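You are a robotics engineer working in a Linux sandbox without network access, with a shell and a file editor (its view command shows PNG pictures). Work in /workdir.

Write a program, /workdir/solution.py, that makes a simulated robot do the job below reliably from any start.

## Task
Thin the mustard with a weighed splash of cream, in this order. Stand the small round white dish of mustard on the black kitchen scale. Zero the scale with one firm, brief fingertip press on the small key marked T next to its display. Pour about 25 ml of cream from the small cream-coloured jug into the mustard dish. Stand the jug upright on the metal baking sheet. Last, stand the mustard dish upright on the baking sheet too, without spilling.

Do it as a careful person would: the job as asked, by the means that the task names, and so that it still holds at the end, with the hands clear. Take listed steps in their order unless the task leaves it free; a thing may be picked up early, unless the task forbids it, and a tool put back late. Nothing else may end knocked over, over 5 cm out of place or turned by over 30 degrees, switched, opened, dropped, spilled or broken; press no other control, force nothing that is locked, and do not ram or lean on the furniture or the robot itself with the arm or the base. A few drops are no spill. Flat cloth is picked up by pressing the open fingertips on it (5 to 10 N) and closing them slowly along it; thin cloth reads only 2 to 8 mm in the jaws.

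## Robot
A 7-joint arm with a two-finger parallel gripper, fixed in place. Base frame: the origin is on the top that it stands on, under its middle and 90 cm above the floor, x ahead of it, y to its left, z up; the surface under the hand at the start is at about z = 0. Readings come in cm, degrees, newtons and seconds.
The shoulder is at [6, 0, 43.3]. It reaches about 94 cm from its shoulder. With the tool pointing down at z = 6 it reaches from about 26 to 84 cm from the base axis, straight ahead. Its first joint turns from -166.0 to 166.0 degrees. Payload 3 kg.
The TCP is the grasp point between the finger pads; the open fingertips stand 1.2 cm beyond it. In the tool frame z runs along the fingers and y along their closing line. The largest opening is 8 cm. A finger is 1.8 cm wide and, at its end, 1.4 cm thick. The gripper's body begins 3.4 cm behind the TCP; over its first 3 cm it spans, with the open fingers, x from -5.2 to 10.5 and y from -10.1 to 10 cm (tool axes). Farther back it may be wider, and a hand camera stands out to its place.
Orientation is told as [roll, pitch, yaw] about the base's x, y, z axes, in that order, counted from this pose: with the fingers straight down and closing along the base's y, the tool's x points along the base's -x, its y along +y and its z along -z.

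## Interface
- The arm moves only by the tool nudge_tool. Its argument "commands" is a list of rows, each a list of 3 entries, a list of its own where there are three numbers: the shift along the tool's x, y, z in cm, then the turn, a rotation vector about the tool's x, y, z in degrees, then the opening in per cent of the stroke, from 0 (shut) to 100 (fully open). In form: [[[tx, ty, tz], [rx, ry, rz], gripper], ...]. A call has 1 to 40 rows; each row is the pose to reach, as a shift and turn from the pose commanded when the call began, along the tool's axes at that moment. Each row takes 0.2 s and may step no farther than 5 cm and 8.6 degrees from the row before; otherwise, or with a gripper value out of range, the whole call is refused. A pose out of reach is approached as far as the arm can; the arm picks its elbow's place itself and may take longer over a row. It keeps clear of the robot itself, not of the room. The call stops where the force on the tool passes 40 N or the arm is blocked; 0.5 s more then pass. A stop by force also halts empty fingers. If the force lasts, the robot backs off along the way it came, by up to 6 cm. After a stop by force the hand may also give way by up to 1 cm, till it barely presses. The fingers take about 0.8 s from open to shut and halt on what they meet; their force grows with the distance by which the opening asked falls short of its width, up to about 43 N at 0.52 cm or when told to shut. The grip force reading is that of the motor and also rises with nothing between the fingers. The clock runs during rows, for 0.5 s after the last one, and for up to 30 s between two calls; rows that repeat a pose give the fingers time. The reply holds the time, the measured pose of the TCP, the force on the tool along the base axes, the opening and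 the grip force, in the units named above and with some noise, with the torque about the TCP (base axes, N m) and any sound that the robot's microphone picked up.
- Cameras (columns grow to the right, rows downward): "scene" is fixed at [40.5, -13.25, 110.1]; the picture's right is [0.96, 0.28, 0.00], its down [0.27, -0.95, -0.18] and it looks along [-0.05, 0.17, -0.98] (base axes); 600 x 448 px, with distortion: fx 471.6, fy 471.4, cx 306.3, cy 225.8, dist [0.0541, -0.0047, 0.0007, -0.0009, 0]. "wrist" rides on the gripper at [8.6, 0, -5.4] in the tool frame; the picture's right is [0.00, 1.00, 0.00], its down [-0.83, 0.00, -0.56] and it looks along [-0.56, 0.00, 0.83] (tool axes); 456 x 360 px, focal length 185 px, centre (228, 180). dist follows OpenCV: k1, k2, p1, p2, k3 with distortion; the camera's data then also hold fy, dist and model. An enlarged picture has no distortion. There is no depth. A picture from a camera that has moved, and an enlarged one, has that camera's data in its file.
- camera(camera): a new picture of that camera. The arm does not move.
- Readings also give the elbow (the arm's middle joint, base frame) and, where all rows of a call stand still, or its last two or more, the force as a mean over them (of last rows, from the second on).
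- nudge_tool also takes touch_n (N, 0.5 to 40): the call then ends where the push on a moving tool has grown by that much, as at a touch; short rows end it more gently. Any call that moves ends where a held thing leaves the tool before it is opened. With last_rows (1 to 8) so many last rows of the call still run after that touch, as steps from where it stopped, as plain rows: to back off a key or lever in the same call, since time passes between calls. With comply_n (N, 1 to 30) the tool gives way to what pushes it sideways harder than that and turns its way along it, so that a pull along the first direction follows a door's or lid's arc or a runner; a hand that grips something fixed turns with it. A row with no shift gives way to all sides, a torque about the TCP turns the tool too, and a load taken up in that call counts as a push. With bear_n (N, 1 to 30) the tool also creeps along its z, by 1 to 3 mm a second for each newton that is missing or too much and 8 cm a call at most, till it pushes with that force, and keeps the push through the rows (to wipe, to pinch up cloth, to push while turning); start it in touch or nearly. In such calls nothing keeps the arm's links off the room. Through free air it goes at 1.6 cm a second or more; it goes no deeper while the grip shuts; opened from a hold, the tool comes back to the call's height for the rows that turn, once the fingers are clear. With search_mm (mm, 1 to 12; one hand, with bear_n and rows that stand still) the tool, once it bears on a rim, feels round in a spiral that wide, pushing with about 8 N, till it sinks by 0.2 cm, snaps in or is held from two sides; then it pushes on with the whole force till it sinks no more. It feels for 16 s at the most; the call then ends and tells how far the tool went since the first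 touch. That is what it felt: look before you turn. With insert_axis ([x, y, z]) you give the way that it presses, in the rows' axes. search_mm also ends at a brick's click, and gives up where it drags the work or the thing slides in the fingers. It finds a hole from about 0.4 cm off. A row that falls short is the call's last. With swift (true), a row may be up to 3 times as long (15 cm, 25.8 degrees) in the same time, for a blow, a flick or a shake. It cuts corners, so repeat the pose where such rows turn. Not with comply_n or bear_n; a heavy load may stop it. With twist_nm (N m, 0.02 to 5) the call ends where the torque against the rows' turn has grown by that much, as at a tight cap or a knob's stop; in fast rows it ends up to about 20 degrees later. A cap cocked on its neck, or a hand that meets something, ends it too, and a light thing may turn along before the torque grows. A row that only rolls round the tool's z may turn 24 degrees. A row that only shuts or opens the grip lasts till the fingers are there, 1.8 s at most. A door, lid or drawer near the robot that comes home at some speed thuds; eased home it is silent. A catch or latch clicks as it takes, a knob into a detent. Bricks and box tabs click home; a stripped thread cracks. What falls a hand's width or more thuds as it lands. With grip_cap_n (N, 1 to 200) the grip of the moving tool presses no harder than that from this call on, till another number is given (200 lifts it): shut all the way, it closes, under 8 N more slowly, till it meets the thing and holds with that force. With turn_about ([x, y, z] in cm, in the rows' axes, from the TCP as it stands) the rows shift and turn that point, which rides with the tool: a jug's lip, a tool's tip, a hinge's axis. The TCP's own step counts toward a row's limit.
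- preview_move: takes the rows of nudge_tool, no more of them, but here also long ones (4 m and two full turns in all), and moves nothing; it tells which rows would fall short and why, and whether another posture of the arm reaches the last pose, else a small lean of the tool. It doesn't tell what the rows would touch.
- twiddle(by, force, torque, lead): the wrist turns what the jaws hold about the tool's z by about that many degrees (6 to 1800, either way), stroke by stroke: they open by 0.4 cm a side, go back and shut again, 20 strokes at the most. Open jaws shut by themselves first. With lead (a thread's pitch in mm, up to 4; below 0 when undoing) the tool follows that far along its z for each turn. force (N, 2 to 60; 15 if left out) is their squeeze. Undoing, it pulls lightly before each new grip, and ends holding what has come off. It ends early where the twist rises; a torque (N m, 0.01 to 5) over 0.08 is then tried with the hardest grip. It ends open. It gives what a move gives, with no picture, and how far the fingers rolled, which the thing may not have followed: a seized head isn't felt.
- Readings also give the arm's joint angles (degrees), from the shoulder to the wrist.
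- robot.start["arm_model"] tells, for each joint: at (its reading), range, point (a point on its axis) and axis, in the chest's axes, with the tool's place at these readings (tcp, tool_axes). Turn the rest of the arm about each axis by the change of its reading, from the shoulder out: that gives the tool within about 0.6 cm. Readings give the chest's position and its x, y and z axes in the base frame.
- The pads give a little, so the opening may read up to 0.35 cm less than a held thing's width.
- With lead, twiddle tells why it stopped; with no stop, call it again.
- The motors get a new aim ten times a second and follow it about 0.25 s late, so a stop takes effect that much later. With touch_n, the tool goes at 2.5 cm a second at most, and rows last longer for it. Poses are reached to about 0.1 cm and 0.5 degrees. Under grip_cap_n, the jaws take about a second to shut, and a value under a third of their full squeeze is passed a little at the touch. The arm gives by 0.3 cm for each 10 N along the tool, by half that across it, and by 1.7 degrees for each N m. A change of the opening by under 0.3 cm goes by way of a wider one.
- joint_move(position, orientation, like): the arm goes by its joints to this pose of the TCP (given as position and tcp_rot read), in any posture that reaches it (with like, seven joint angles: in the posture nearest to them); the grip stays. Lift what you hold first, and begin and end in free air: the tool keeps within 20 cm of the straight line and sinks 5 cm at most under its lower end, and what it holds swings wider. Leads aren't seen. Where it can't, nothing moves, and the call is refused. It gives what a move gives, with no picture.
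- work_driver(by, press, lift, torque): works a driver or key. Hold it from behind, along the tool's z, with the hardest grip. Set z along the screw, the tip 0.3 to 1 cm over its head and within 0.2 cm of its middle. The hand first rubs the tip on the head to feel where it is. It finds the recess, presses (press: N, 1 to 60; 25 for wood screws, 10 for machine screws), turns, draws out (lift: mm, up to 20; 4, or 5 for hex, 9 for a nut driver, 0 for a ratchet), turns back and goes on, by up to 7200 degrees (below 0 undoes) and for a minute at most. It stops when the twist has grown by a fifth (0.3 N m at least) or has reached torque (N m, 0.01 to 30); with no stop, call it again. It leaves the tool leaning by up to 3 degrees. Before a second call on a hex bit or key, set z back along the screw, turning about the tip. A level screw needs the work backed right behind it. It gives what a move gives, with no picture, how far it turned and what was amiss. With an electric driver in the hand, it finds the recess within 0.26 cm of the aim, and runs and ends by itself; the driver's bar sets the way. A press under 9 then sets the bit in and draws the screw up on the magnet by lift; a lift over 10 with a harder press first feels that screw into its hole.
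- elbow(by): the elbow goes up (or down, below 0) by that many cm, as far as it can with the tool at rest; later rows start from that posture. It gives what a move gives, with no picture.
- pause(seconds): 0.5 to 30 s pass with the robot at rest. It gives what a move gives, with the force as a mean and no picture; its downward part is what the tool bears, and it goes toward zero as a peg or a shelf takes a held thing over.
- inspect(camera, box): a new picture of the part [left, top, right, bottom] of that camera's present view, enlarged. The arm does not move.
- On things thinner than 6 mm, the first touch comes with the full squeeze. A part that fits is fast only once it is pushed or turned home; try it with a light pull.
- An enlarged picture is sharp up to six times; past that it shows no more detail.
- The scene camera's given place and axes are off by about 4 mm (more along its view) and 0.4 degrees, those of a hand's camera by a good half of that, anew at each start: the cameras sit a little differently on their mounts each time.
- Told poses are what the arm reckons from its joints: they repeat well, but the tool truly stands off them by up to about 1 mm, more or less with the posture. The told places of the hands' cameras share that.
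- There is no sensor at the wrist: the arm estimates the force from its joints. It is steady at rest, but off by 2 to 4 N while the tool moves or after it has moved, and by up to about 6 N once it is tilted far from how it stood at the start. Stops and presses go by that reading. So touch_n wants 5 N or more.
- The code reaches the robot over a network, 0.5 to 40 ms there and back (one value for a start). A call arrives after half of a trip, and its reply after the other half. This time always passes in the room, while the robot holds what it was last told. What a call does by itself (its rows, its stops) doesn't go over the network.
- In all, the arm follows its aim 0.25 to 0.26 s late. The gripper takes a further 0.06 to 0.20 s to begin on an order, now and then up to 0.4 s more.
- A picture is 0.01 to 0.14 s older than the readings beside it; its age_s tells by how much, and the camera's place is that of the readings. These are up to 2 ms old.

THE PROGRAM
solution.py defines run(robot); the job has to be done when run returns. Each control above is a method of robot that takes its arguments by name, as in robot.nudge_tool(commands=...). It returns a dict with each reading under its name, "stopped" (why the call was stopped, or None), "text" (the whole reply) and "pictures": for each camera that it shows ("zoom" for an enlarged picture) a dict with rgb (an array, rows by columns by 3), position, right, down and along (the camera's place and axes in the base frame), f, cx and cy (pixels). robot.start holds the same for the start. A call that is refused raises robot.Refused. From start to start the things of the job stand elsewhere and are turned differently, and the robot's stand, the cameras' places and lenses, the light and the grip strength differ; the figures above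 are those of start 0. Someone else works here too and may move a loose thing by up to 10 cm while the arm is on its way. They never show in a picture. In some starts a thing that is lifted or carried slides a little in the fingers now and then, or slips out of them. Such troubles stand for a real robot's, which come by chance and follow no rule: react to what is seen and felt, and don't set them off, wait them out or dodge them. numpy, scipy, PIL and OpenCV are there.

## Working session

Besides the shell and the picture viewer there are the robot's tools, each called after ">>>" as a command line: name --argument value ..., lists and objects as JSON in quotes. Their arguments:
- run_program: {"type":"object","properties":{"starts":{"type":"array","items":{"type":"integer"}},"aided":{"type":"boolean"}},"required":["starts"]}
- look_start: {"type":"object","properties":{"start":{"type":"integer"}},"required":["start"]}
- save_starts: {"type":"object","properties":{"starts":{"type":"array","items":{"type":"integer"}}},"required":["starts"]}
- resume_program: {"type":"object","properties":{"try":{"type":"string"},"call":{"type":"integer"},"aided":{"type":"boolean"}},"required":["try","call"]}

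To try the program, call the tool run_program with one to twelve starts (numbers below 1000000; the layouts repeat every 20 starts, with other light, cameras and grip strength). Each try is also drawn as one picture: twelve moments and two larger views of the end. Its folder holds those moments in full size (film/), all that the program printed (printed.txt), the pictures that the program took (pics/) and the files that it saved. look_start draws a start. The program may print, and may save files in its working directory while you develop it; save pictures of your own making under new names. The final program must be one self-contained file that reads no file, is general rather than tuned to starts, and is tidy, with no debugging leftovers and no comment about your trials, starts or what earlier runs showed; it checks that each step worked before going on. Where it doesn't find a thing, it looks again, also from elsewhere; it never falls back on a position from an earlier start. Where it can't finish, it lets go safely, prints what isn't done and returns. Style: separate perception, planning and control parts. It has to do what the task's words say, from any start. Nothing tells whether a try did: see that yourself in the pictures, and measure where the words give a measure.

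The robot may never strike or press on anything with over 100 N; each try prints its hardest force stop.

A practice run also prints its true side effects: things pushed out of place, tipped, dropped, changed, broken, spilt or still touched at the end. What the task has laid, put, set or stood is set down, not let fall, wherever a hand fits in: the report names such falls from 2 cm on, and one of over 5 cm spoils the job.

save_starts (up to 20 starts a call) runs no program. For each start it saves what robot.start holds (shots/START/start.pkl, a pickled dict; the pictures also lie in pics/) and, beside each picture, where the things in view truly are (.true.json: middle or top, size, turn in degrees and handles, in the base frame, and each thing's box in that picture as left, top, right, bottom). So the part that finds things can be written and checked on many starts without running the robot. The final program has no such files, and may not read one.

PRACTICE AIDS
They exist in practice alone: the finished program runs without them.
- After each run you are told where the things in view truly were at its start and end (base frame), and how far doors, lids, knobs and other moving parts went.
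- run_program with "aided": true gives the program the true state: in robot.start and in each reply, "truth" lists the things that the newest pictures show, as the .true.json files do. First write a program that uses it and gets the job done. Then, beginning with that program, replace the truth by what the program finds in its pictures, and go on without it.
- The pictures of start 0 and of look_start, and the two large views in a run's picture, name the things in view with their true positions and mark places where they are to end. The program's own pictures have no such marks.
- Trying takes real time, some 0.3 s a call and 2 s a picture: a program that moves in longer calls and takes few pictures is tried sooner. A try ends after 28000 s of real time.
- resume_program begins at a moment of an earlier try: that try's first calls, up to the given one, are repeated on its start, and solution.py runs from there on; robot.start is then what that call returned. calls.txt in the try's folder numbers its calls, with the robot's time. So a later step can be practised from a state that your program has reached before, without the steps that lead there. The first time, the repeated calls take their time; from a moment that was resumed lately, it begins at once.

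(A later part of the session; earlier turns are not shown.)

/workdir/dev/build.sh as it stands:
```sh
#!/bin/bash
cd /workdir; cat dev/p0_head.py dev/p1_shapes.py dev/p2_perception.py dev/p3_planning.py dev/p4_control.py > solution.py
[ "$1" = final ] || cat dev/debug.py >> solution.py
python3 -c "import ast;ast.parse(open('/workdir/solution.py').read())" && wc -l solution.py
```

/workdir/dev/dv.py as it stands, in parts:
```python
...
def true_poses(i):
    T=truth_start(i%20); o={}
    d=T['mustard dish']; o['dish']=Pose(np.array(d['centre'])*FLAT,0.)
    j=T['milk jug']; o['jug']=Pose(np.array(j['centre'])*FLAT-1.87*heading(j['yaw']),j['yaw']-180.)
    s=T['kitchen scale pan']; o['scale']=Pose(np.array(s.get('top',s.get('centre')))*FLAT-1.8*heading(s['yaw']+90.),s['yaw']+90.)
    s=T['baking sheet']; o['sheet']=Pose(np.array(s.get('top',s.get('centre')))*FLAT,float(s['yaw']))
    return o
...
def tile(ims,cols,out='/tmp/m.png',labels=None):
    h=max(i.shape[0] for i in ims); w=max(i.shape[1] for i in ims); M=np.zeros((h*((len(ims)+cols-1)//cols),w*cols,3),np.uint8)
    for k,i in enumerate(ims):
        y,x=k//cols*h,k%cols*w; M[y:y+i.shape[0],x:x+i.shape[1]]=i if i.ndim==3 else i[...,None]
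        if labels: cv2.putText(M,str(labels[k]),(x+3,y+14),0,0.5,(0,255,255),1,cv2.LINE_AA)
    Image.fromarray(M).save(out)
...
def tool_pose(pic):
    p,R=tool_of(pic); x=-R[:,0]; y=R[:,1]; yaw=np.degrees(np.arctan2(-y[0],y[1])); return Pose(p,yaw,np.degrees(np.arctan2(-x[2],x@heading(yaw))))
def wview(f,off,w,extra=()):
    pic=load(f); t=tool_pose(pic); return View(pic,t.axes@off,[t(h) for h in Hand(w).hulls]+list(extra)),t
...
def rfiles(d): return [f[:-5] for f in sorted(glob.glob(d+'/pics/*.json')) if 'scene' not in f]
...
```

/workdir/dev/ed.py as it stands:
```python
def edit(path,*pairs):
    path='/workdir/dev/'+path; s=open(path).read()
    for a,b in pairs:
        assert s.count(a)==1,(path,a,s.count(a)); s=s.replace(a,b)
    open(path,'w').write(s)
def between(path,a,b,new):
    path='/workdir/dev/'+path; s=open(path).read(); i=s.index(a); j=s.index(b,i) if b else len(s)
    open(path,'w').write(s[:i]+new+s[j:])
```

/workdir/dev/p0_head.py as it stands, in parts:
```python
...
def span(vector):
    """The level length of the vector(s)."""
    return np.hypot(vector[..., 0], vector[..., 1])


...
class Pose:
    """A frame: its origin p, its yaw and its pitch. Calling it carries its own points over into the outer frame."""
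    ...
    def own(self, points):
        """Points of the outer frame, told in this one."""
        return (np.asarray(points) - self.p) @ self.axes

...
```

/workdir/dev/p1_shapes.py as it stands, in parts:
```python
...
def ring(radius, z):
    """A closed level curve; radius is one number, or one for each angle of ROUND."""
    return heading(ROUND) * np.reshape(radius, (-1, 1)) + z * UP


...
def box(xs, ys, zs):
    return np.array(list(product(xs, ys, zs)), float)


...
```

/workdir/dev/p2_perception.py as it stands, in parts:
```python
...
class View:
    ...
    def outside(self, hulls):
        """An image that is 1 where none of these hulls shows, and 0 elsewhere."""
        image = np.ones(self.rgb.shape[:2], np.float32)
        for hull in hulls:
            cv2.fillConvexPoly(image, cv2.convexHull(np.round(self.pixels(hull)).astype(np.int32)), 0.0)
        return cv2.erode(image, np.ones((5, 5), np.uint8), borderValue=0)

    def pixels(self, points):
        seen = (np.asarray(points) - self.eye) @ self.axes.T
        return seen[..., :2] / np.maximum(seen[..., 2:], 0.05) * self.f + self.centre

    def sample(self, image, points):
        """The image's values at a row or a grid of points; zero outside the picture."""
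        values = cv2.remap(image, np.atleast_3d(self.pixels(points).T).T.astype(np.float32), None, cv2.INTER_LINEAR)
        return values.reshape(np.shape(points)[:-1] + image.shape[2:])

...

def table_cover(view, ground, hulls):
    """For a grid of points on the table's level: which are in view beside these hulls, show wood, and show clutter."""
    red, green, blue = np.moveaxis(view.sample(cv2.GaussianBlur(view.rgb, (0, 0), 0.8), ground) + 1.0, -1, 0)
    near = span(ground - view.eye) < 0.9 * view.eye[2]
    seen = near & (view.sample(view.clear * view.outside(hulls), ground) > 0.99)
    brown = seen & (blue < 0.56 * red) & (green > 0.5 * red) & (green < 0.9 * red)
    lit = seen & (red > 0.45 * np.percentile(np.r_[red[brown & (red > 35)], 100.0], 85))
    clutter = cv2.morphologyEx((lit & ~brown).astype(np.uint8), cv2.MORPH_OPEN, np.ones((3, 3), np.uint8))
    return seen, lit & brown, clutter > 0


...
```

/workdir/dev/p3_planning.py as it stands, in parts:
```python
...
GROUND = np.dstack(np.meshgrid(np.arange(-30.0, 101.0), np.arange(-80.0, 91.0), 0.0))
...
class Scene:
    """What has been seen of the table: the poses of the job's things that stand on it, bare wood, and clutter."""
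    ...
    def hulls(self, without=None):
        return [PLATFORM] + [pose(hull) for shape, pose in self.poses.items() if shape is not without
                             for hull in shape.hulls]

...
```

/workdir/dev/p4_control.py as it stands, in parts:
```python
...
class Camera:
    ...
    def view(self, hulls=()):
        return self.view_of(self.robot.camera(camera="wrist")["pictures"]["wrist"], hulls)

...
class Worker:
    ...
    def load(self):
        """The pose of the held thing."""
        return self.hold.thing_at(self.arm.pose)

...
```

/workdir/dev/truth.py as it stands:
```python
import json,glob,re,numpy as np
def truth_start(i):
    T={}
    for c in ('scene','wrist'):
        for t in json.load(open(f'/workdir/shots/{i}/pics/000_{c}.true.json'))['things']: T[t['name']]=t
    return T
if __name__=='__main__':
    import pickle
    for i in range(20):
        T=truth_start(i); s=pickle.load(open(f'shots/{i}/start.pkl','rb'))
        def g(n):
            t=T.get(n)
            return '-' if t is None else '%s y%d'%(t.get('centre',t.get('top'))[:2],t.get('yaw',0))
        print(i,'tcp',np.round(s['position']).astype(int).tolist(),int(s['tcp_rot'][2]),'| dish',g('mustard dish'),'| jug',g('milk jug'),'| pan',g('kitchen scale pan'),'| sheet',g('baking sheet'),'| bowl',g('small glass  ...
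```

View /workdir/runs/026_start117/film.png

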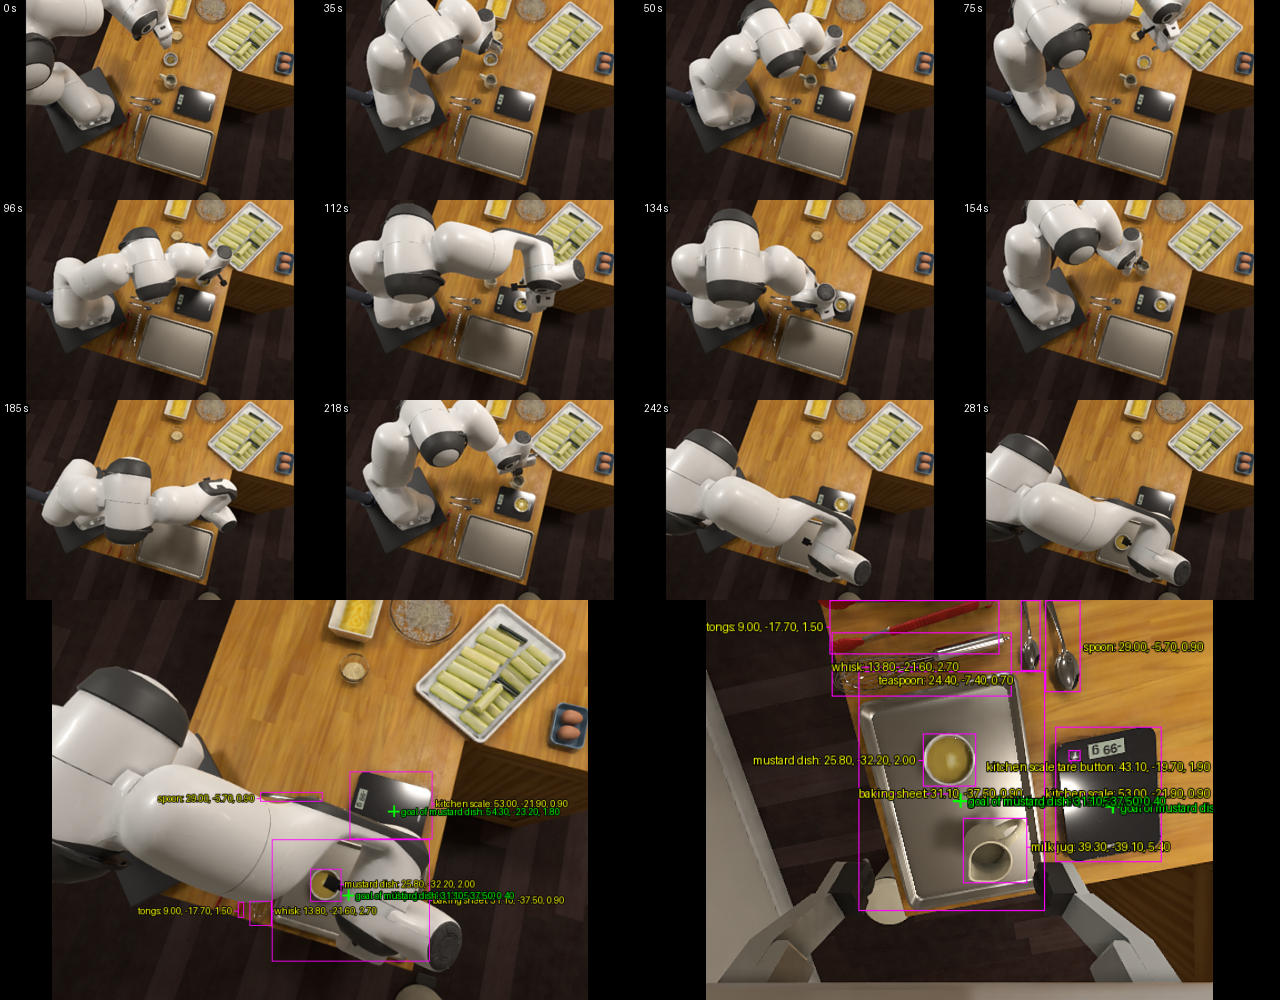

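```bash
cd /workdir; cat > /tmp/w2.py <<'E'
exec(open('/workdir/dev/dv.py').read())
ims=[];lab=[]
for n,ks in ((117,(3,4,5,8,9)),(120,(18,19,20,21,22))):
    d='/workdir/runs/026_start%d'%n
    calls=[l.split() for l in open(d+'/calls.txt') if l[0].isdigit()]
    cams=[c for c in calls if c[3] in('camera','inspect')]
    fs=[f for f in rfiles(d) if '/000_' not in f]
    for k in ks:
        p=load(fs[k]); t=tool_pose(p); print(n,k,cams[k][:2],t.p.round(1),round(t.yaw),round(t.pitch))
        ims.append(cv2.resize(np.asarray(p['rgb']).astype(np.uint8),None,fx=0.62,fy=0.62,interpolation=cv2.INTER_AREA)); lab.append('%d %ss'%(n,cams[k][1]))
tile(ims,5,labels=lab)
E
python3 /tmp/w2.py; sed -n 5,22p runs/026_start117/calls.txt | tr '\n' ';'; echo; sed -n 44,66p runs/026_start120/calls.txt | tr '\n' ';'
```

```text
117 3 ['9', '35.9'] [51.9 12.2 13.5] -150 0
117 4 ['13', '43.8'] [51.9 12.3  3. ] -150 0
117 5 ['15', '46.1'] [51.8 12.3  7.4] -150 0
117 8 ['23', '74.7'] [59.4  2.9 29.4] 3 24
117 9 ['25', '82.8'] [64.2  3.9 13.5] 100 0
120 18 ['47', '91.6'] [18.3 24.1 13.4] -29 -4
120 19 ['51', '97.1'] [18.2 24.   8.1] -29 -4
120 20 ['53', '102.3'] [18.1 23.9 17.2] -29 -4
120 21 ['55', '106.1'] [34.1 25.5 18.6] -19 -8
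120 22 ['58', '110.3'] [44.2 29.4 18.5] -4 -8
5 23.4 s nudge_tool;6 23.4 s camera;7 35.0 s nudge_tool;8 35.9 s nudge_tool;9 35.9 s camera;10 37.0 s nudge_tool;11 42.2 s nudge_tool;12 43.8 s nudge_tool;13 43.8 s camera;14 46.1 s nudge_tool;15 46.1 s camera;16 49.6 s nudge_tool;17 51.1 s nudge_tool;18 57.4 s nudge_tool;19 57.4 s camera;20 66.2 s nudge_tool;21 66.2 s camera;22 74.7 s nudge_tool;
44 83.0 s joint_move;45 83.0 s camera;46 91.6 s nudge_tool;47 91.6 s camera;48 92.9 s nudge_tool;49 95.9 s nudge_tool;50 97.0 s nudge_tool;51 97.1 s camera;52 102.3 s nudge_tool;53 102.3 s camera;54 106.1 s nudge_tool;55 106.1 s camera;56 109.0 s nudge_tool;57 110.3 s nudge_tool;58 110.3 s camera;59 112.0 s nudge_tool;60 117.1 s nudge_tool;61 118.2 s nudge_tool;62 119.7 s nudge_tool;63 121.9 s nudge_tool;64 126.4 s joint_move;65 127.3 s nudge_tool;66 127.3 s camera;
```

View /tmp/m.png

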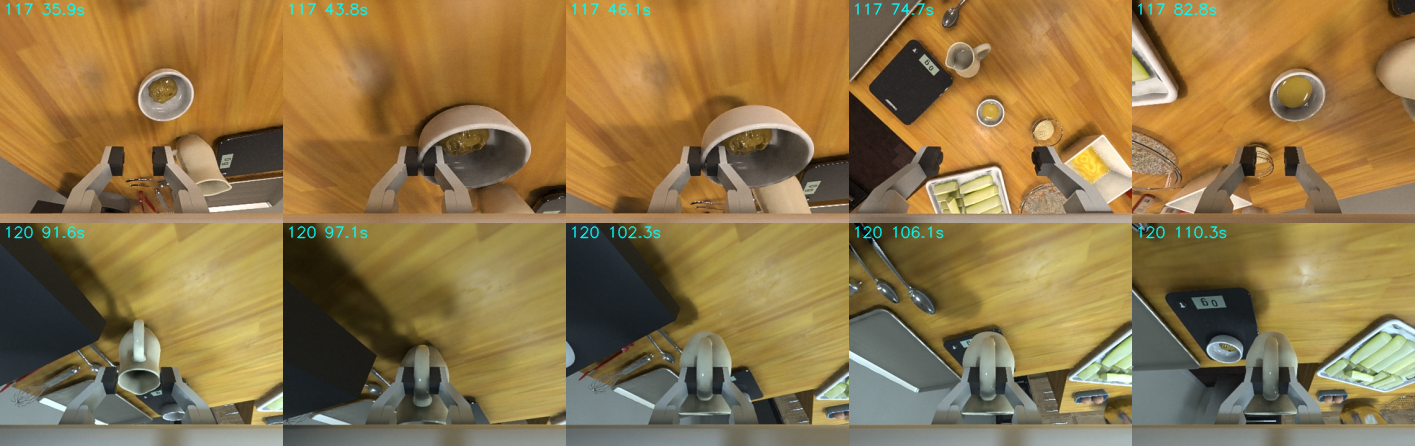

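```bash
cd /workdir; cat > /tmp/w3.py <<'E'
exec(open('/workdir/dev/dv.py').read())
n=120; d='/workdir/runs/026_start%d'%n
fs=[f for f in rfiles(d) if '/000_' not in f]
T=true_poses(n); sc=Scene(); sc.poses={SCALE:T['scale'],SHEET:T['sheet'],DISH:T['dish'],JUG:T['jug']}
ims=[];lab=[]
for k in (0,1,2,11,17):
    v,t=wview(fs[k],np.zeros(3),8.0)
    if k>2: sc.poses[DISH]=Pose(np.array([56.7,16.8,1.8]))
    seen,wood,cl=table_cover(v,GROUND,sc.hulls())
    im=np.clip(v.rgb,0,255).astype(np.uint8).copy()
    for p in v.pixels(GROUND[cl]): cv2.circle(im,tuple(np.round(p).astype(int).tolist()),1,(255,0,255),-1)
    ims.append(im); lab.append(k)
    sel=cl&(GROUND[...,0]>15)&(GROUND[...,0]<55)&(GROUND[...,1]>15)&(GROUND[...,1]<42)
    print(k,t.p.round(0),sel.sum(),GROUND[sel][:,:2].mean(0) if sel.any() else '', v.sample(v.rgb,GROUND)[sel].mean(0) if sel.any() else '', np.median(v.sample(v.rgb,GROUND)[wood],0))
tile(ims,3,labels=lab)
E
python3 /tmp/w3.py
```

```text
0 [36. 21. 43.] 139 [44.05755396 33.51079137] [194.44891 177.04347 120.74424] [176.29688 151.0625   75.40625]
1 [ 40. -16.  43.] 0   [123.936035 102.47266   52.529297]
2 [50. 32. 30.] 34 [27.26470588 30.82352941] [187.59827 168.99066 110.96027] [186.7666  160.43799  79.52734]
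11 [52. 16. 29.] 29 [52.44827586 29.72413793] [206.64645 191.45131 136.75522] [186.11621 160.       78.47656]
17 [27. 26. 28.] 169 [38.72189349 34.38461538] [185.5783  169.53197 113.28441] [164.94531 140.5918   71.57422]
```

View /tmp/m.png

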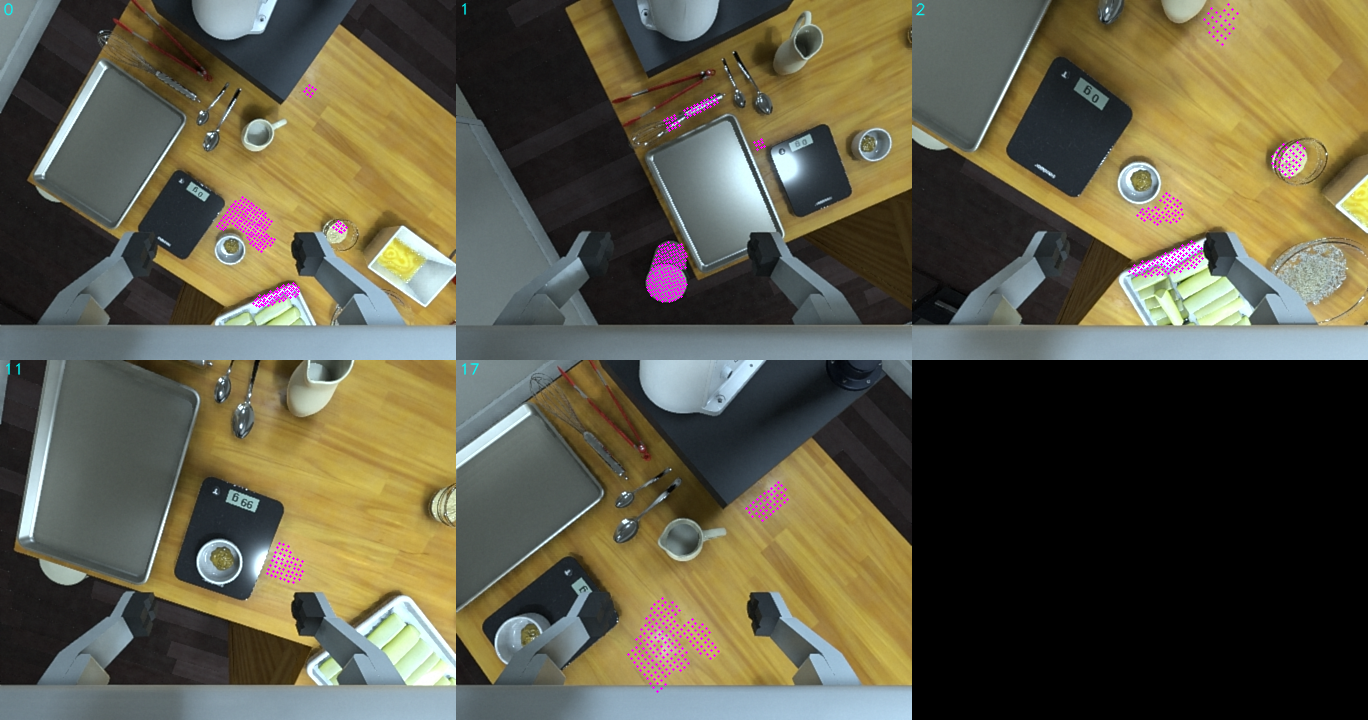

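```bash
cd /workdir; cat > /tmp/w4.py <<'E'
exec(open('/workdir/dev/dv.py').read())
from scipy import ndimage as ni
rows=[]
for d in sorted(glob.glob('/workdir/runs/02[1456]_start*')):
    n=int(d.split('start')[1]); fs=[f for f in rfiles(d) if '/000_' not in f and 'zoom' not in f]
    T=true_poses(n); tops=[f for f in fs if json.load(open(f+'.json'))['position'][2]>33]
    seq=''.join('S' if json.load(open(f+'.json'))['position'][2]>45 else 'O' for f in tops)
    if not seq.startswith('SSOOO'): tops=tops[:3]
    for k,f in enumerate(tops[:5]):
        sc=Scene(); sc.poses={SCALE:T['scale'],SHEET:T['sheet'],DISH:T['dish'],JUG:T['jug']}
        if k>2: sc.poses[DISH]=Pose(T['scale'](SCALE.floor+[2,0,0]))
        v,t=wview(f,np.zeros(3),8.0)
        seen,wood,cl=table_cover(v,GROUND,sc.hulls())
        rgb=v.sample(cv2.GaussianBlur(v.rgb,(0,0),0.8),GROUND)+1
        hue=(rgb[...,1:]/rgb[...,:1]).astype(np.float32)
        K=np.ones((3,3),np.uint8)
        hi=cv2.dilate(np.where(seen[...,None],hue,0).astype(np.float32),K); lo=cv2.erode(np.where(seen[...,None],hue,9).astype(np.float32),K)
        step=(hi-lo).max(-1)
        lg=np.log(rgb).astype(np.float32)
        step2=(cv2.dilate(np.where(seen[...,None],lg,0).astype(np.float32),K)-cv2.erode(np.where(seen[...,None],lg,9).astype(np.float32),K)).max(-1)
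        N,L=cv2.connectedComponents(cl.astype(np.uint8))
        for j in range(1,N):
            m=L==j; c=GROUND[m].mean(0); px=v.pixels(c); x,y=np.round(px).astype(int)
            im=np.pad(np.clip(v.rgb,0,255).astype(np.uint8),((40,40),(40,40),(0,0)))
            for p in v.pixels(GROUND[m&~ni.binary_erosion(m)]): im[int(round(p[1]))+40,int(round(p[0]))+40]=(255,0,255)
            rows.append(dict(n=n,k=k,size=m.sum(),c=c,own=T['scale'].own(c),s=np.percentile(step[m],[50,75,90]),s2=np.percentile(step2[m],[50,75,90]),im=im[y:y+80,x:x+80].copy()))
pickle.dump(rows,open('/tmp/rows.pkl','wb'))
print(len(rows)); print(np.histogram([r['s'][1] for r in rows],np.r_[np.arange(0,0.31,0.02),9])[0]); print(np.histogram([r['s2'][1] for r in rows],np.r_[np.arange(0,0.61,0.04),9])[0])
rows.sort(key=lambda r:r['s'][1]); R=[r for r in rows if r['s'][1]<0.2]; R=R[::max(1,len(R)//120)][:128]
tile([r['im'] for r in R],16,labels=['%.0f %.0f'%(100*r['s'][1],100*r['s2'][1]) for r in R])
E
python3 /tmp/w4.py
```

```text
248
[  0   0   2   5  11   8   6  12   6  10   7  10  10  10  25 126]
[  0   0   0   0   4   2   2   2   2   2   1   1   0   2   1 229]
```

View /tmp/m.png

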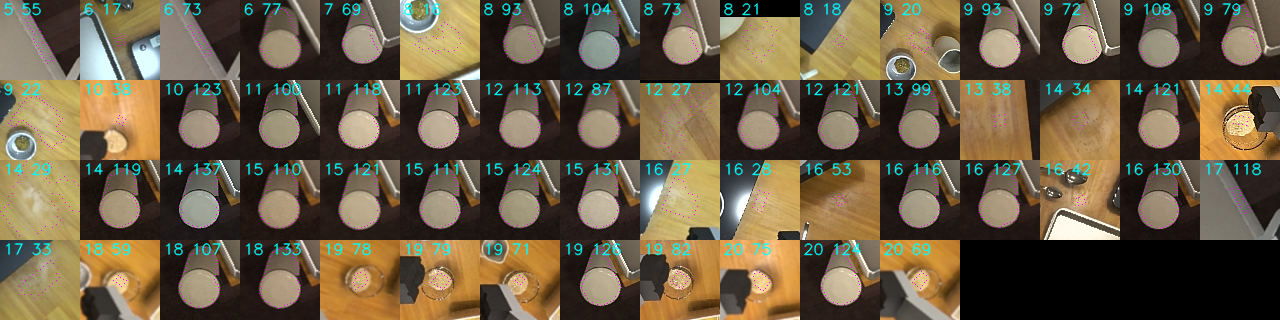

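```bash
cd /workdir; sed -i 's/s2=np.percentile(step2\[m\],\[50,75,90\])/s2=np.percentile(step2[m\&~ni.binary_erosion(m,K)],[50,75,90])/' /tmp/w4.py
sed -i '/^rows.sort/,$d' /tmp/w4.py; cat >> /tmp/w4.py <<'E'
rows.sort(key=lambda r:r['s2'][1]); R=rows[:40]
tile([cv2.resize(r['im'],None,fx=1.6,fy=1.6) for r in R],10,labels=['%d: %.0f %.0f'%(r['n'],100*r['s2'][0],100*r['s2'][1]) for r in R])
E
python3 /tmp/w4.py
```

```text
248
[  0   0   2   5  11   8   6  12   6  10   7  10  10  10  25 126]
[  0   0   0   0   3   3   3   2   1   2   1   0   0   2   0 231]
```

View /tmp/m.png

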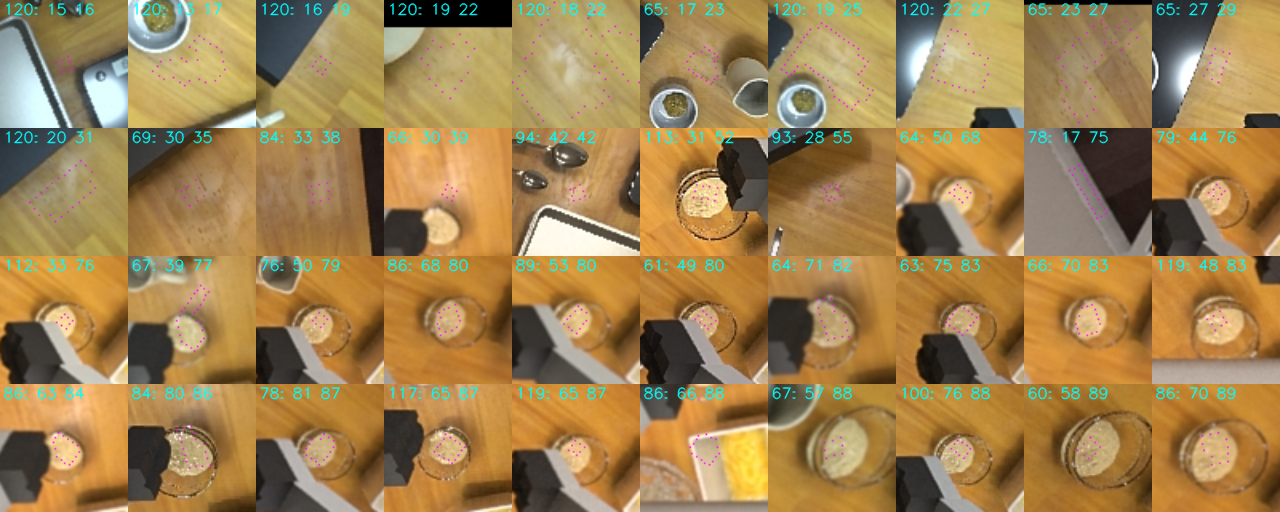

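```bash
cd /workdir; cat > /tmp/w5.py <<'E'
exec(open('/workdir/dev/dv.py').read())
out={}
for d in sorted(glob.glob('/workdir/runs/0[012]*_start*')):
    n=int(d.split('start')[1])
    if n in out: continue
    fs=[f for f in rfiles(d) if '/000_' not in f and 'zoom' not in f]
    tops=[f for f in fs if json.load(open(f+'.json'))['position'][2]>45][:1]
    if not tops: continue
    v,t=wview(tops[0],np.zeros(3),8.0)
    r,g,b=np.moveaxis(v.sample(v.rgb,GROUND)+1,-1,0); m=(v.sample(v.clear,GROUND)>0.99)&(span(GROUND-v.eye)<0.9*v.eye[2])&(b<0.7*r)&(r>50)
    out[n]=(np.median((g/r)[m]),np.median((b/r)[m]),np.median(r[m]))
A=np.array(list(out.values())); ns=np.array(list(out)); print(len(A),A.mean(0),A.std(0))
for k in (0,1):
    o=np.argsort(A[:,k]); print([(int(ns[i]),round(float(A[i,k]),2)) for i in np.r_[o[:4],o[-8:]]])
E
python3 /tmp/w5.py
```

```text
85 [  0.71291995   0.31469905 183.08994   ] [ 0.02651417  0.0234481  15.86332   ]
[(79, 0.68), (59, 0.68), (61, 0.68), (119, 0.68), (11, 0.74), (57, 0.74), (49, 0.75), (67, 0.75), (50, 0.75), (58, 0.76), (65, 0.79), (120, 0.86)]
[(13, 0.28), (43, 0.28), (8, 0.29), (63, 0.29), (49, 0.34), (71, 0.35), (6, 0.35), (11, 0.35), (36, 0.35), (58, 0.36), (65, 0.39), (120, 0.44)]
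```

```bash
cd /workdir; cp dev/p2_perception.py /tmp/p2_v8.py; python3 - <<'E'
exec(open('/workdir/dev/ed.py').read())
between('p2_perception.py','def table_cover(','FONT = ','''def sharp_patches(marked, colours, seen):
    """Those patches of a grid that stand out sharply from what is next to them. Glare, by contrast, fades softly."""
    square = np.ones((3, 3), np.uint8)
    marked = cv2.morphologyEx(marked.astype(np.uint8), cv2.MORPH_OPEN, square)
    brightest = cv2.dilate(np.where(seen[..., None], colours, colours.min()), square)
    darkest = cv2.erode(np.where(seen[..., None], colours, colours.max()), square)
    contrast, border = (brightest / darkest).max(-1), marked > cv2.erode(marked, square, borderValue=0)
    count, patches = cv2.connectedComponents(marked)
    return np.isin(patches, [k for k in range(1, count) if np.percentile(contrast[border & (patches == k)], 75) > 1.6])


def table_cover(view, ground, hulls):
    """For a grid of points on the table's level: which are in view beside these hulls, show wood, and show clutter."""
    colours = view.sample(cv2.GaussianBlur(view.rgb, (0, 0), 0.8), ground) + 1.0
    near = span(ground - view.eye) < 0.9 * view.eye[2]
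    seen = near & (view.sample(view.clear * view.outside(hulls), ground) > 0.99)
    warm = seen & (colours[..., 2] < 0.7 * colours[..., 0]) & (colours[..., 0] > 50.0)
    if not warm.any():
        return warm, warm, warm
    red, green, blue = np.moveaxis(colours / np.median(colours[warm], axis=0), -1, 0)
    brown = seen & (blue < 1.75 * red) & (green > 0.7 * red) & (green < 1.26 * red)
    lit = seen & (red > 0.45 * np.percentile(red[warm], 85))
    return seen, lit & brown, sharp_patches(lit & ~brown, colours, seen)


''')
E
cat > /tmp/w6.py <<'E'
exec(open('/workdir/dev/dv.py').read())
src=open('/tmp/p2_v8.py').read(); exec(src[src.index('def table_cover('):src.index('FONT = ')].replace('table_cover','old_cover'))
D=[];C=[]
for d in sorted(glob.glob('/workdir/runs/02[1456]_start*')):
    n=int(d.split('start')[1]); fs=[f for f in rfiles(d) if '/000_' not in f and 'zoom' not in f]
    T=true_poses(n); tops=[f for f in fs if json.load(open(f+'.json'))['position'][2]>33]
    seq=''.join('S' if json.load(open(f+'.json'))['position'][2]>45 else 'O' for f in tops)
    if not seq.startswith('SSOOO'): tops=tops[:3]
    for k,f in enumerate(tops[:5]):
        sc=Scene(); sc.poses={SCALE:T['scale'],SHEET:T['sheet'],DISH:T['dish'],JUG:T['jug']}
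        if k>2: sc.poses[DISH]=Pose(T['scale'](SCALE.floor+[2,0,0]))
        v,t=wview(f,np.zeros(3),8.0)
        s,w,c=table_cover(v,GROUND,sc.hulls()); s0,w0,c0=old_cover(v,GROUND,sc.hulls())
        im=np.clip(v.rgb,0,255).astype(np.uint8).copy()
        for m,col in ((c&c0,(255,0,255)),(c&~c0,(255,0,0)),(c0&~c,(0,80,255))):
            for p in v.pixels(GROUND[m]): cv2.circle(im,tuple(np.round(p).astype(int).tolist()),1,col,-1)
        D.append(((c&~c0).sum(),(c0&~c).sum(),(w&~w0).sum(),(w0&~w).sum(),n,k,cv2.resize(im,None,fx=0.7,fy=0.7,interpolation=cv2.INTER_AREA)))
        if k==0:
            def bl(pose,pts):
                _,g,b=v.colours(pose(pts)); return b/g
            C.append((n,np.median(bl(T['dish'],ring(3.85,2.85))),np.percentile(bl(T['sheet'],box(np.arange(-15,16,2),np.arange(-9,10,2),(0.4,))),30)))
A=np.array([x[:4] for x in D]); print(len(A),A.mean(0),A.max(0)); C=np.array(C); print(np.sort(C[:,1])[[0,1,2,24,-1]],np.sort(C[:,2])[[0,1,2,24,-1]])
S=sorted(D,key=lambda x:-x[0])[:4]+sorted(D,key=lambda x:-x[1])[:8]
tile([x[6] for x in S],4,labels=['%d/%d +%d -%d'%(x[4],x[5],x[0],x[1]) for x in S])
E
python3 /tmp/w6.py
```

```text
230 [2.14347826 3.78695652 8.95217391 8.42173913] [ 36 218 283  73]
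[0.86912245 0.86929089 0.87291503 0.913858   1.01922357] [0.79829794 0.79920107 0.80265927 0.83797586 0.96490711]
```

View /tmp/m.png

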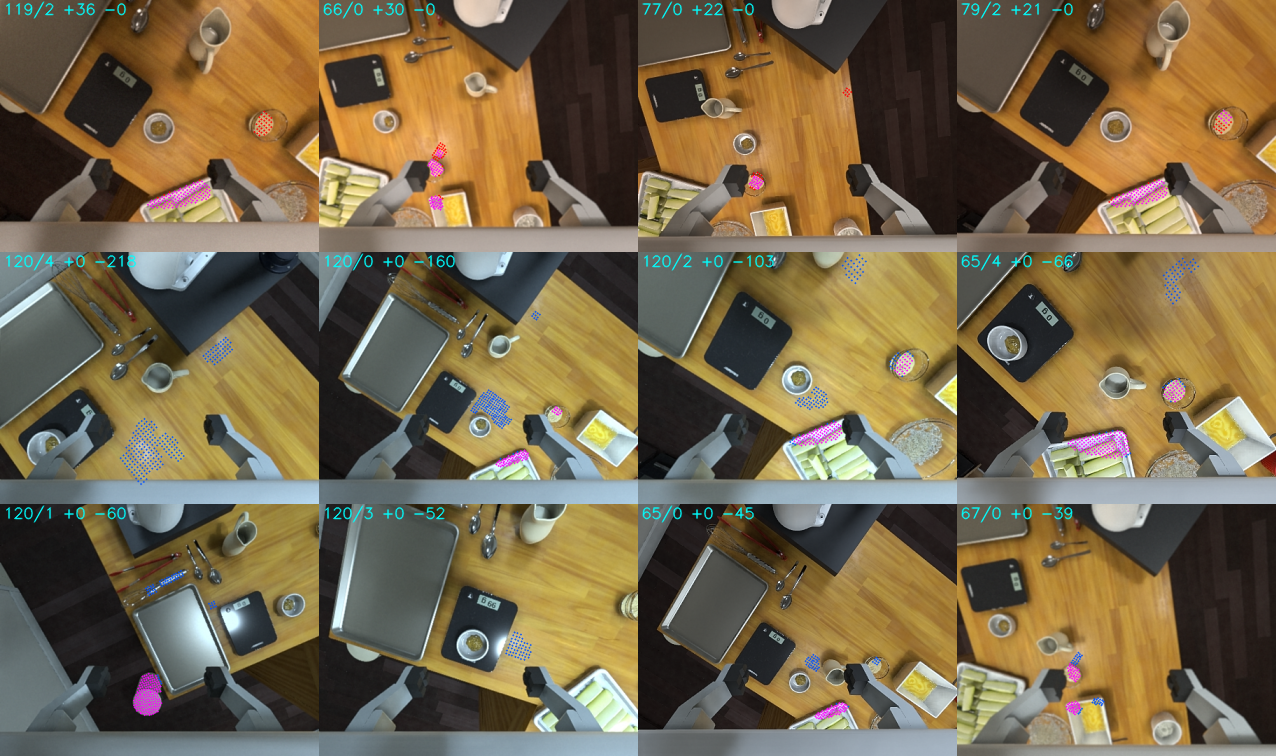

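```bash
cd /workdir; dev/build.sh final; cp solution.py dev/solution_v9.py; awk 'length>120 && !/^[.+# ]*$/' solution.py
```

```text
1345 solution.py
```

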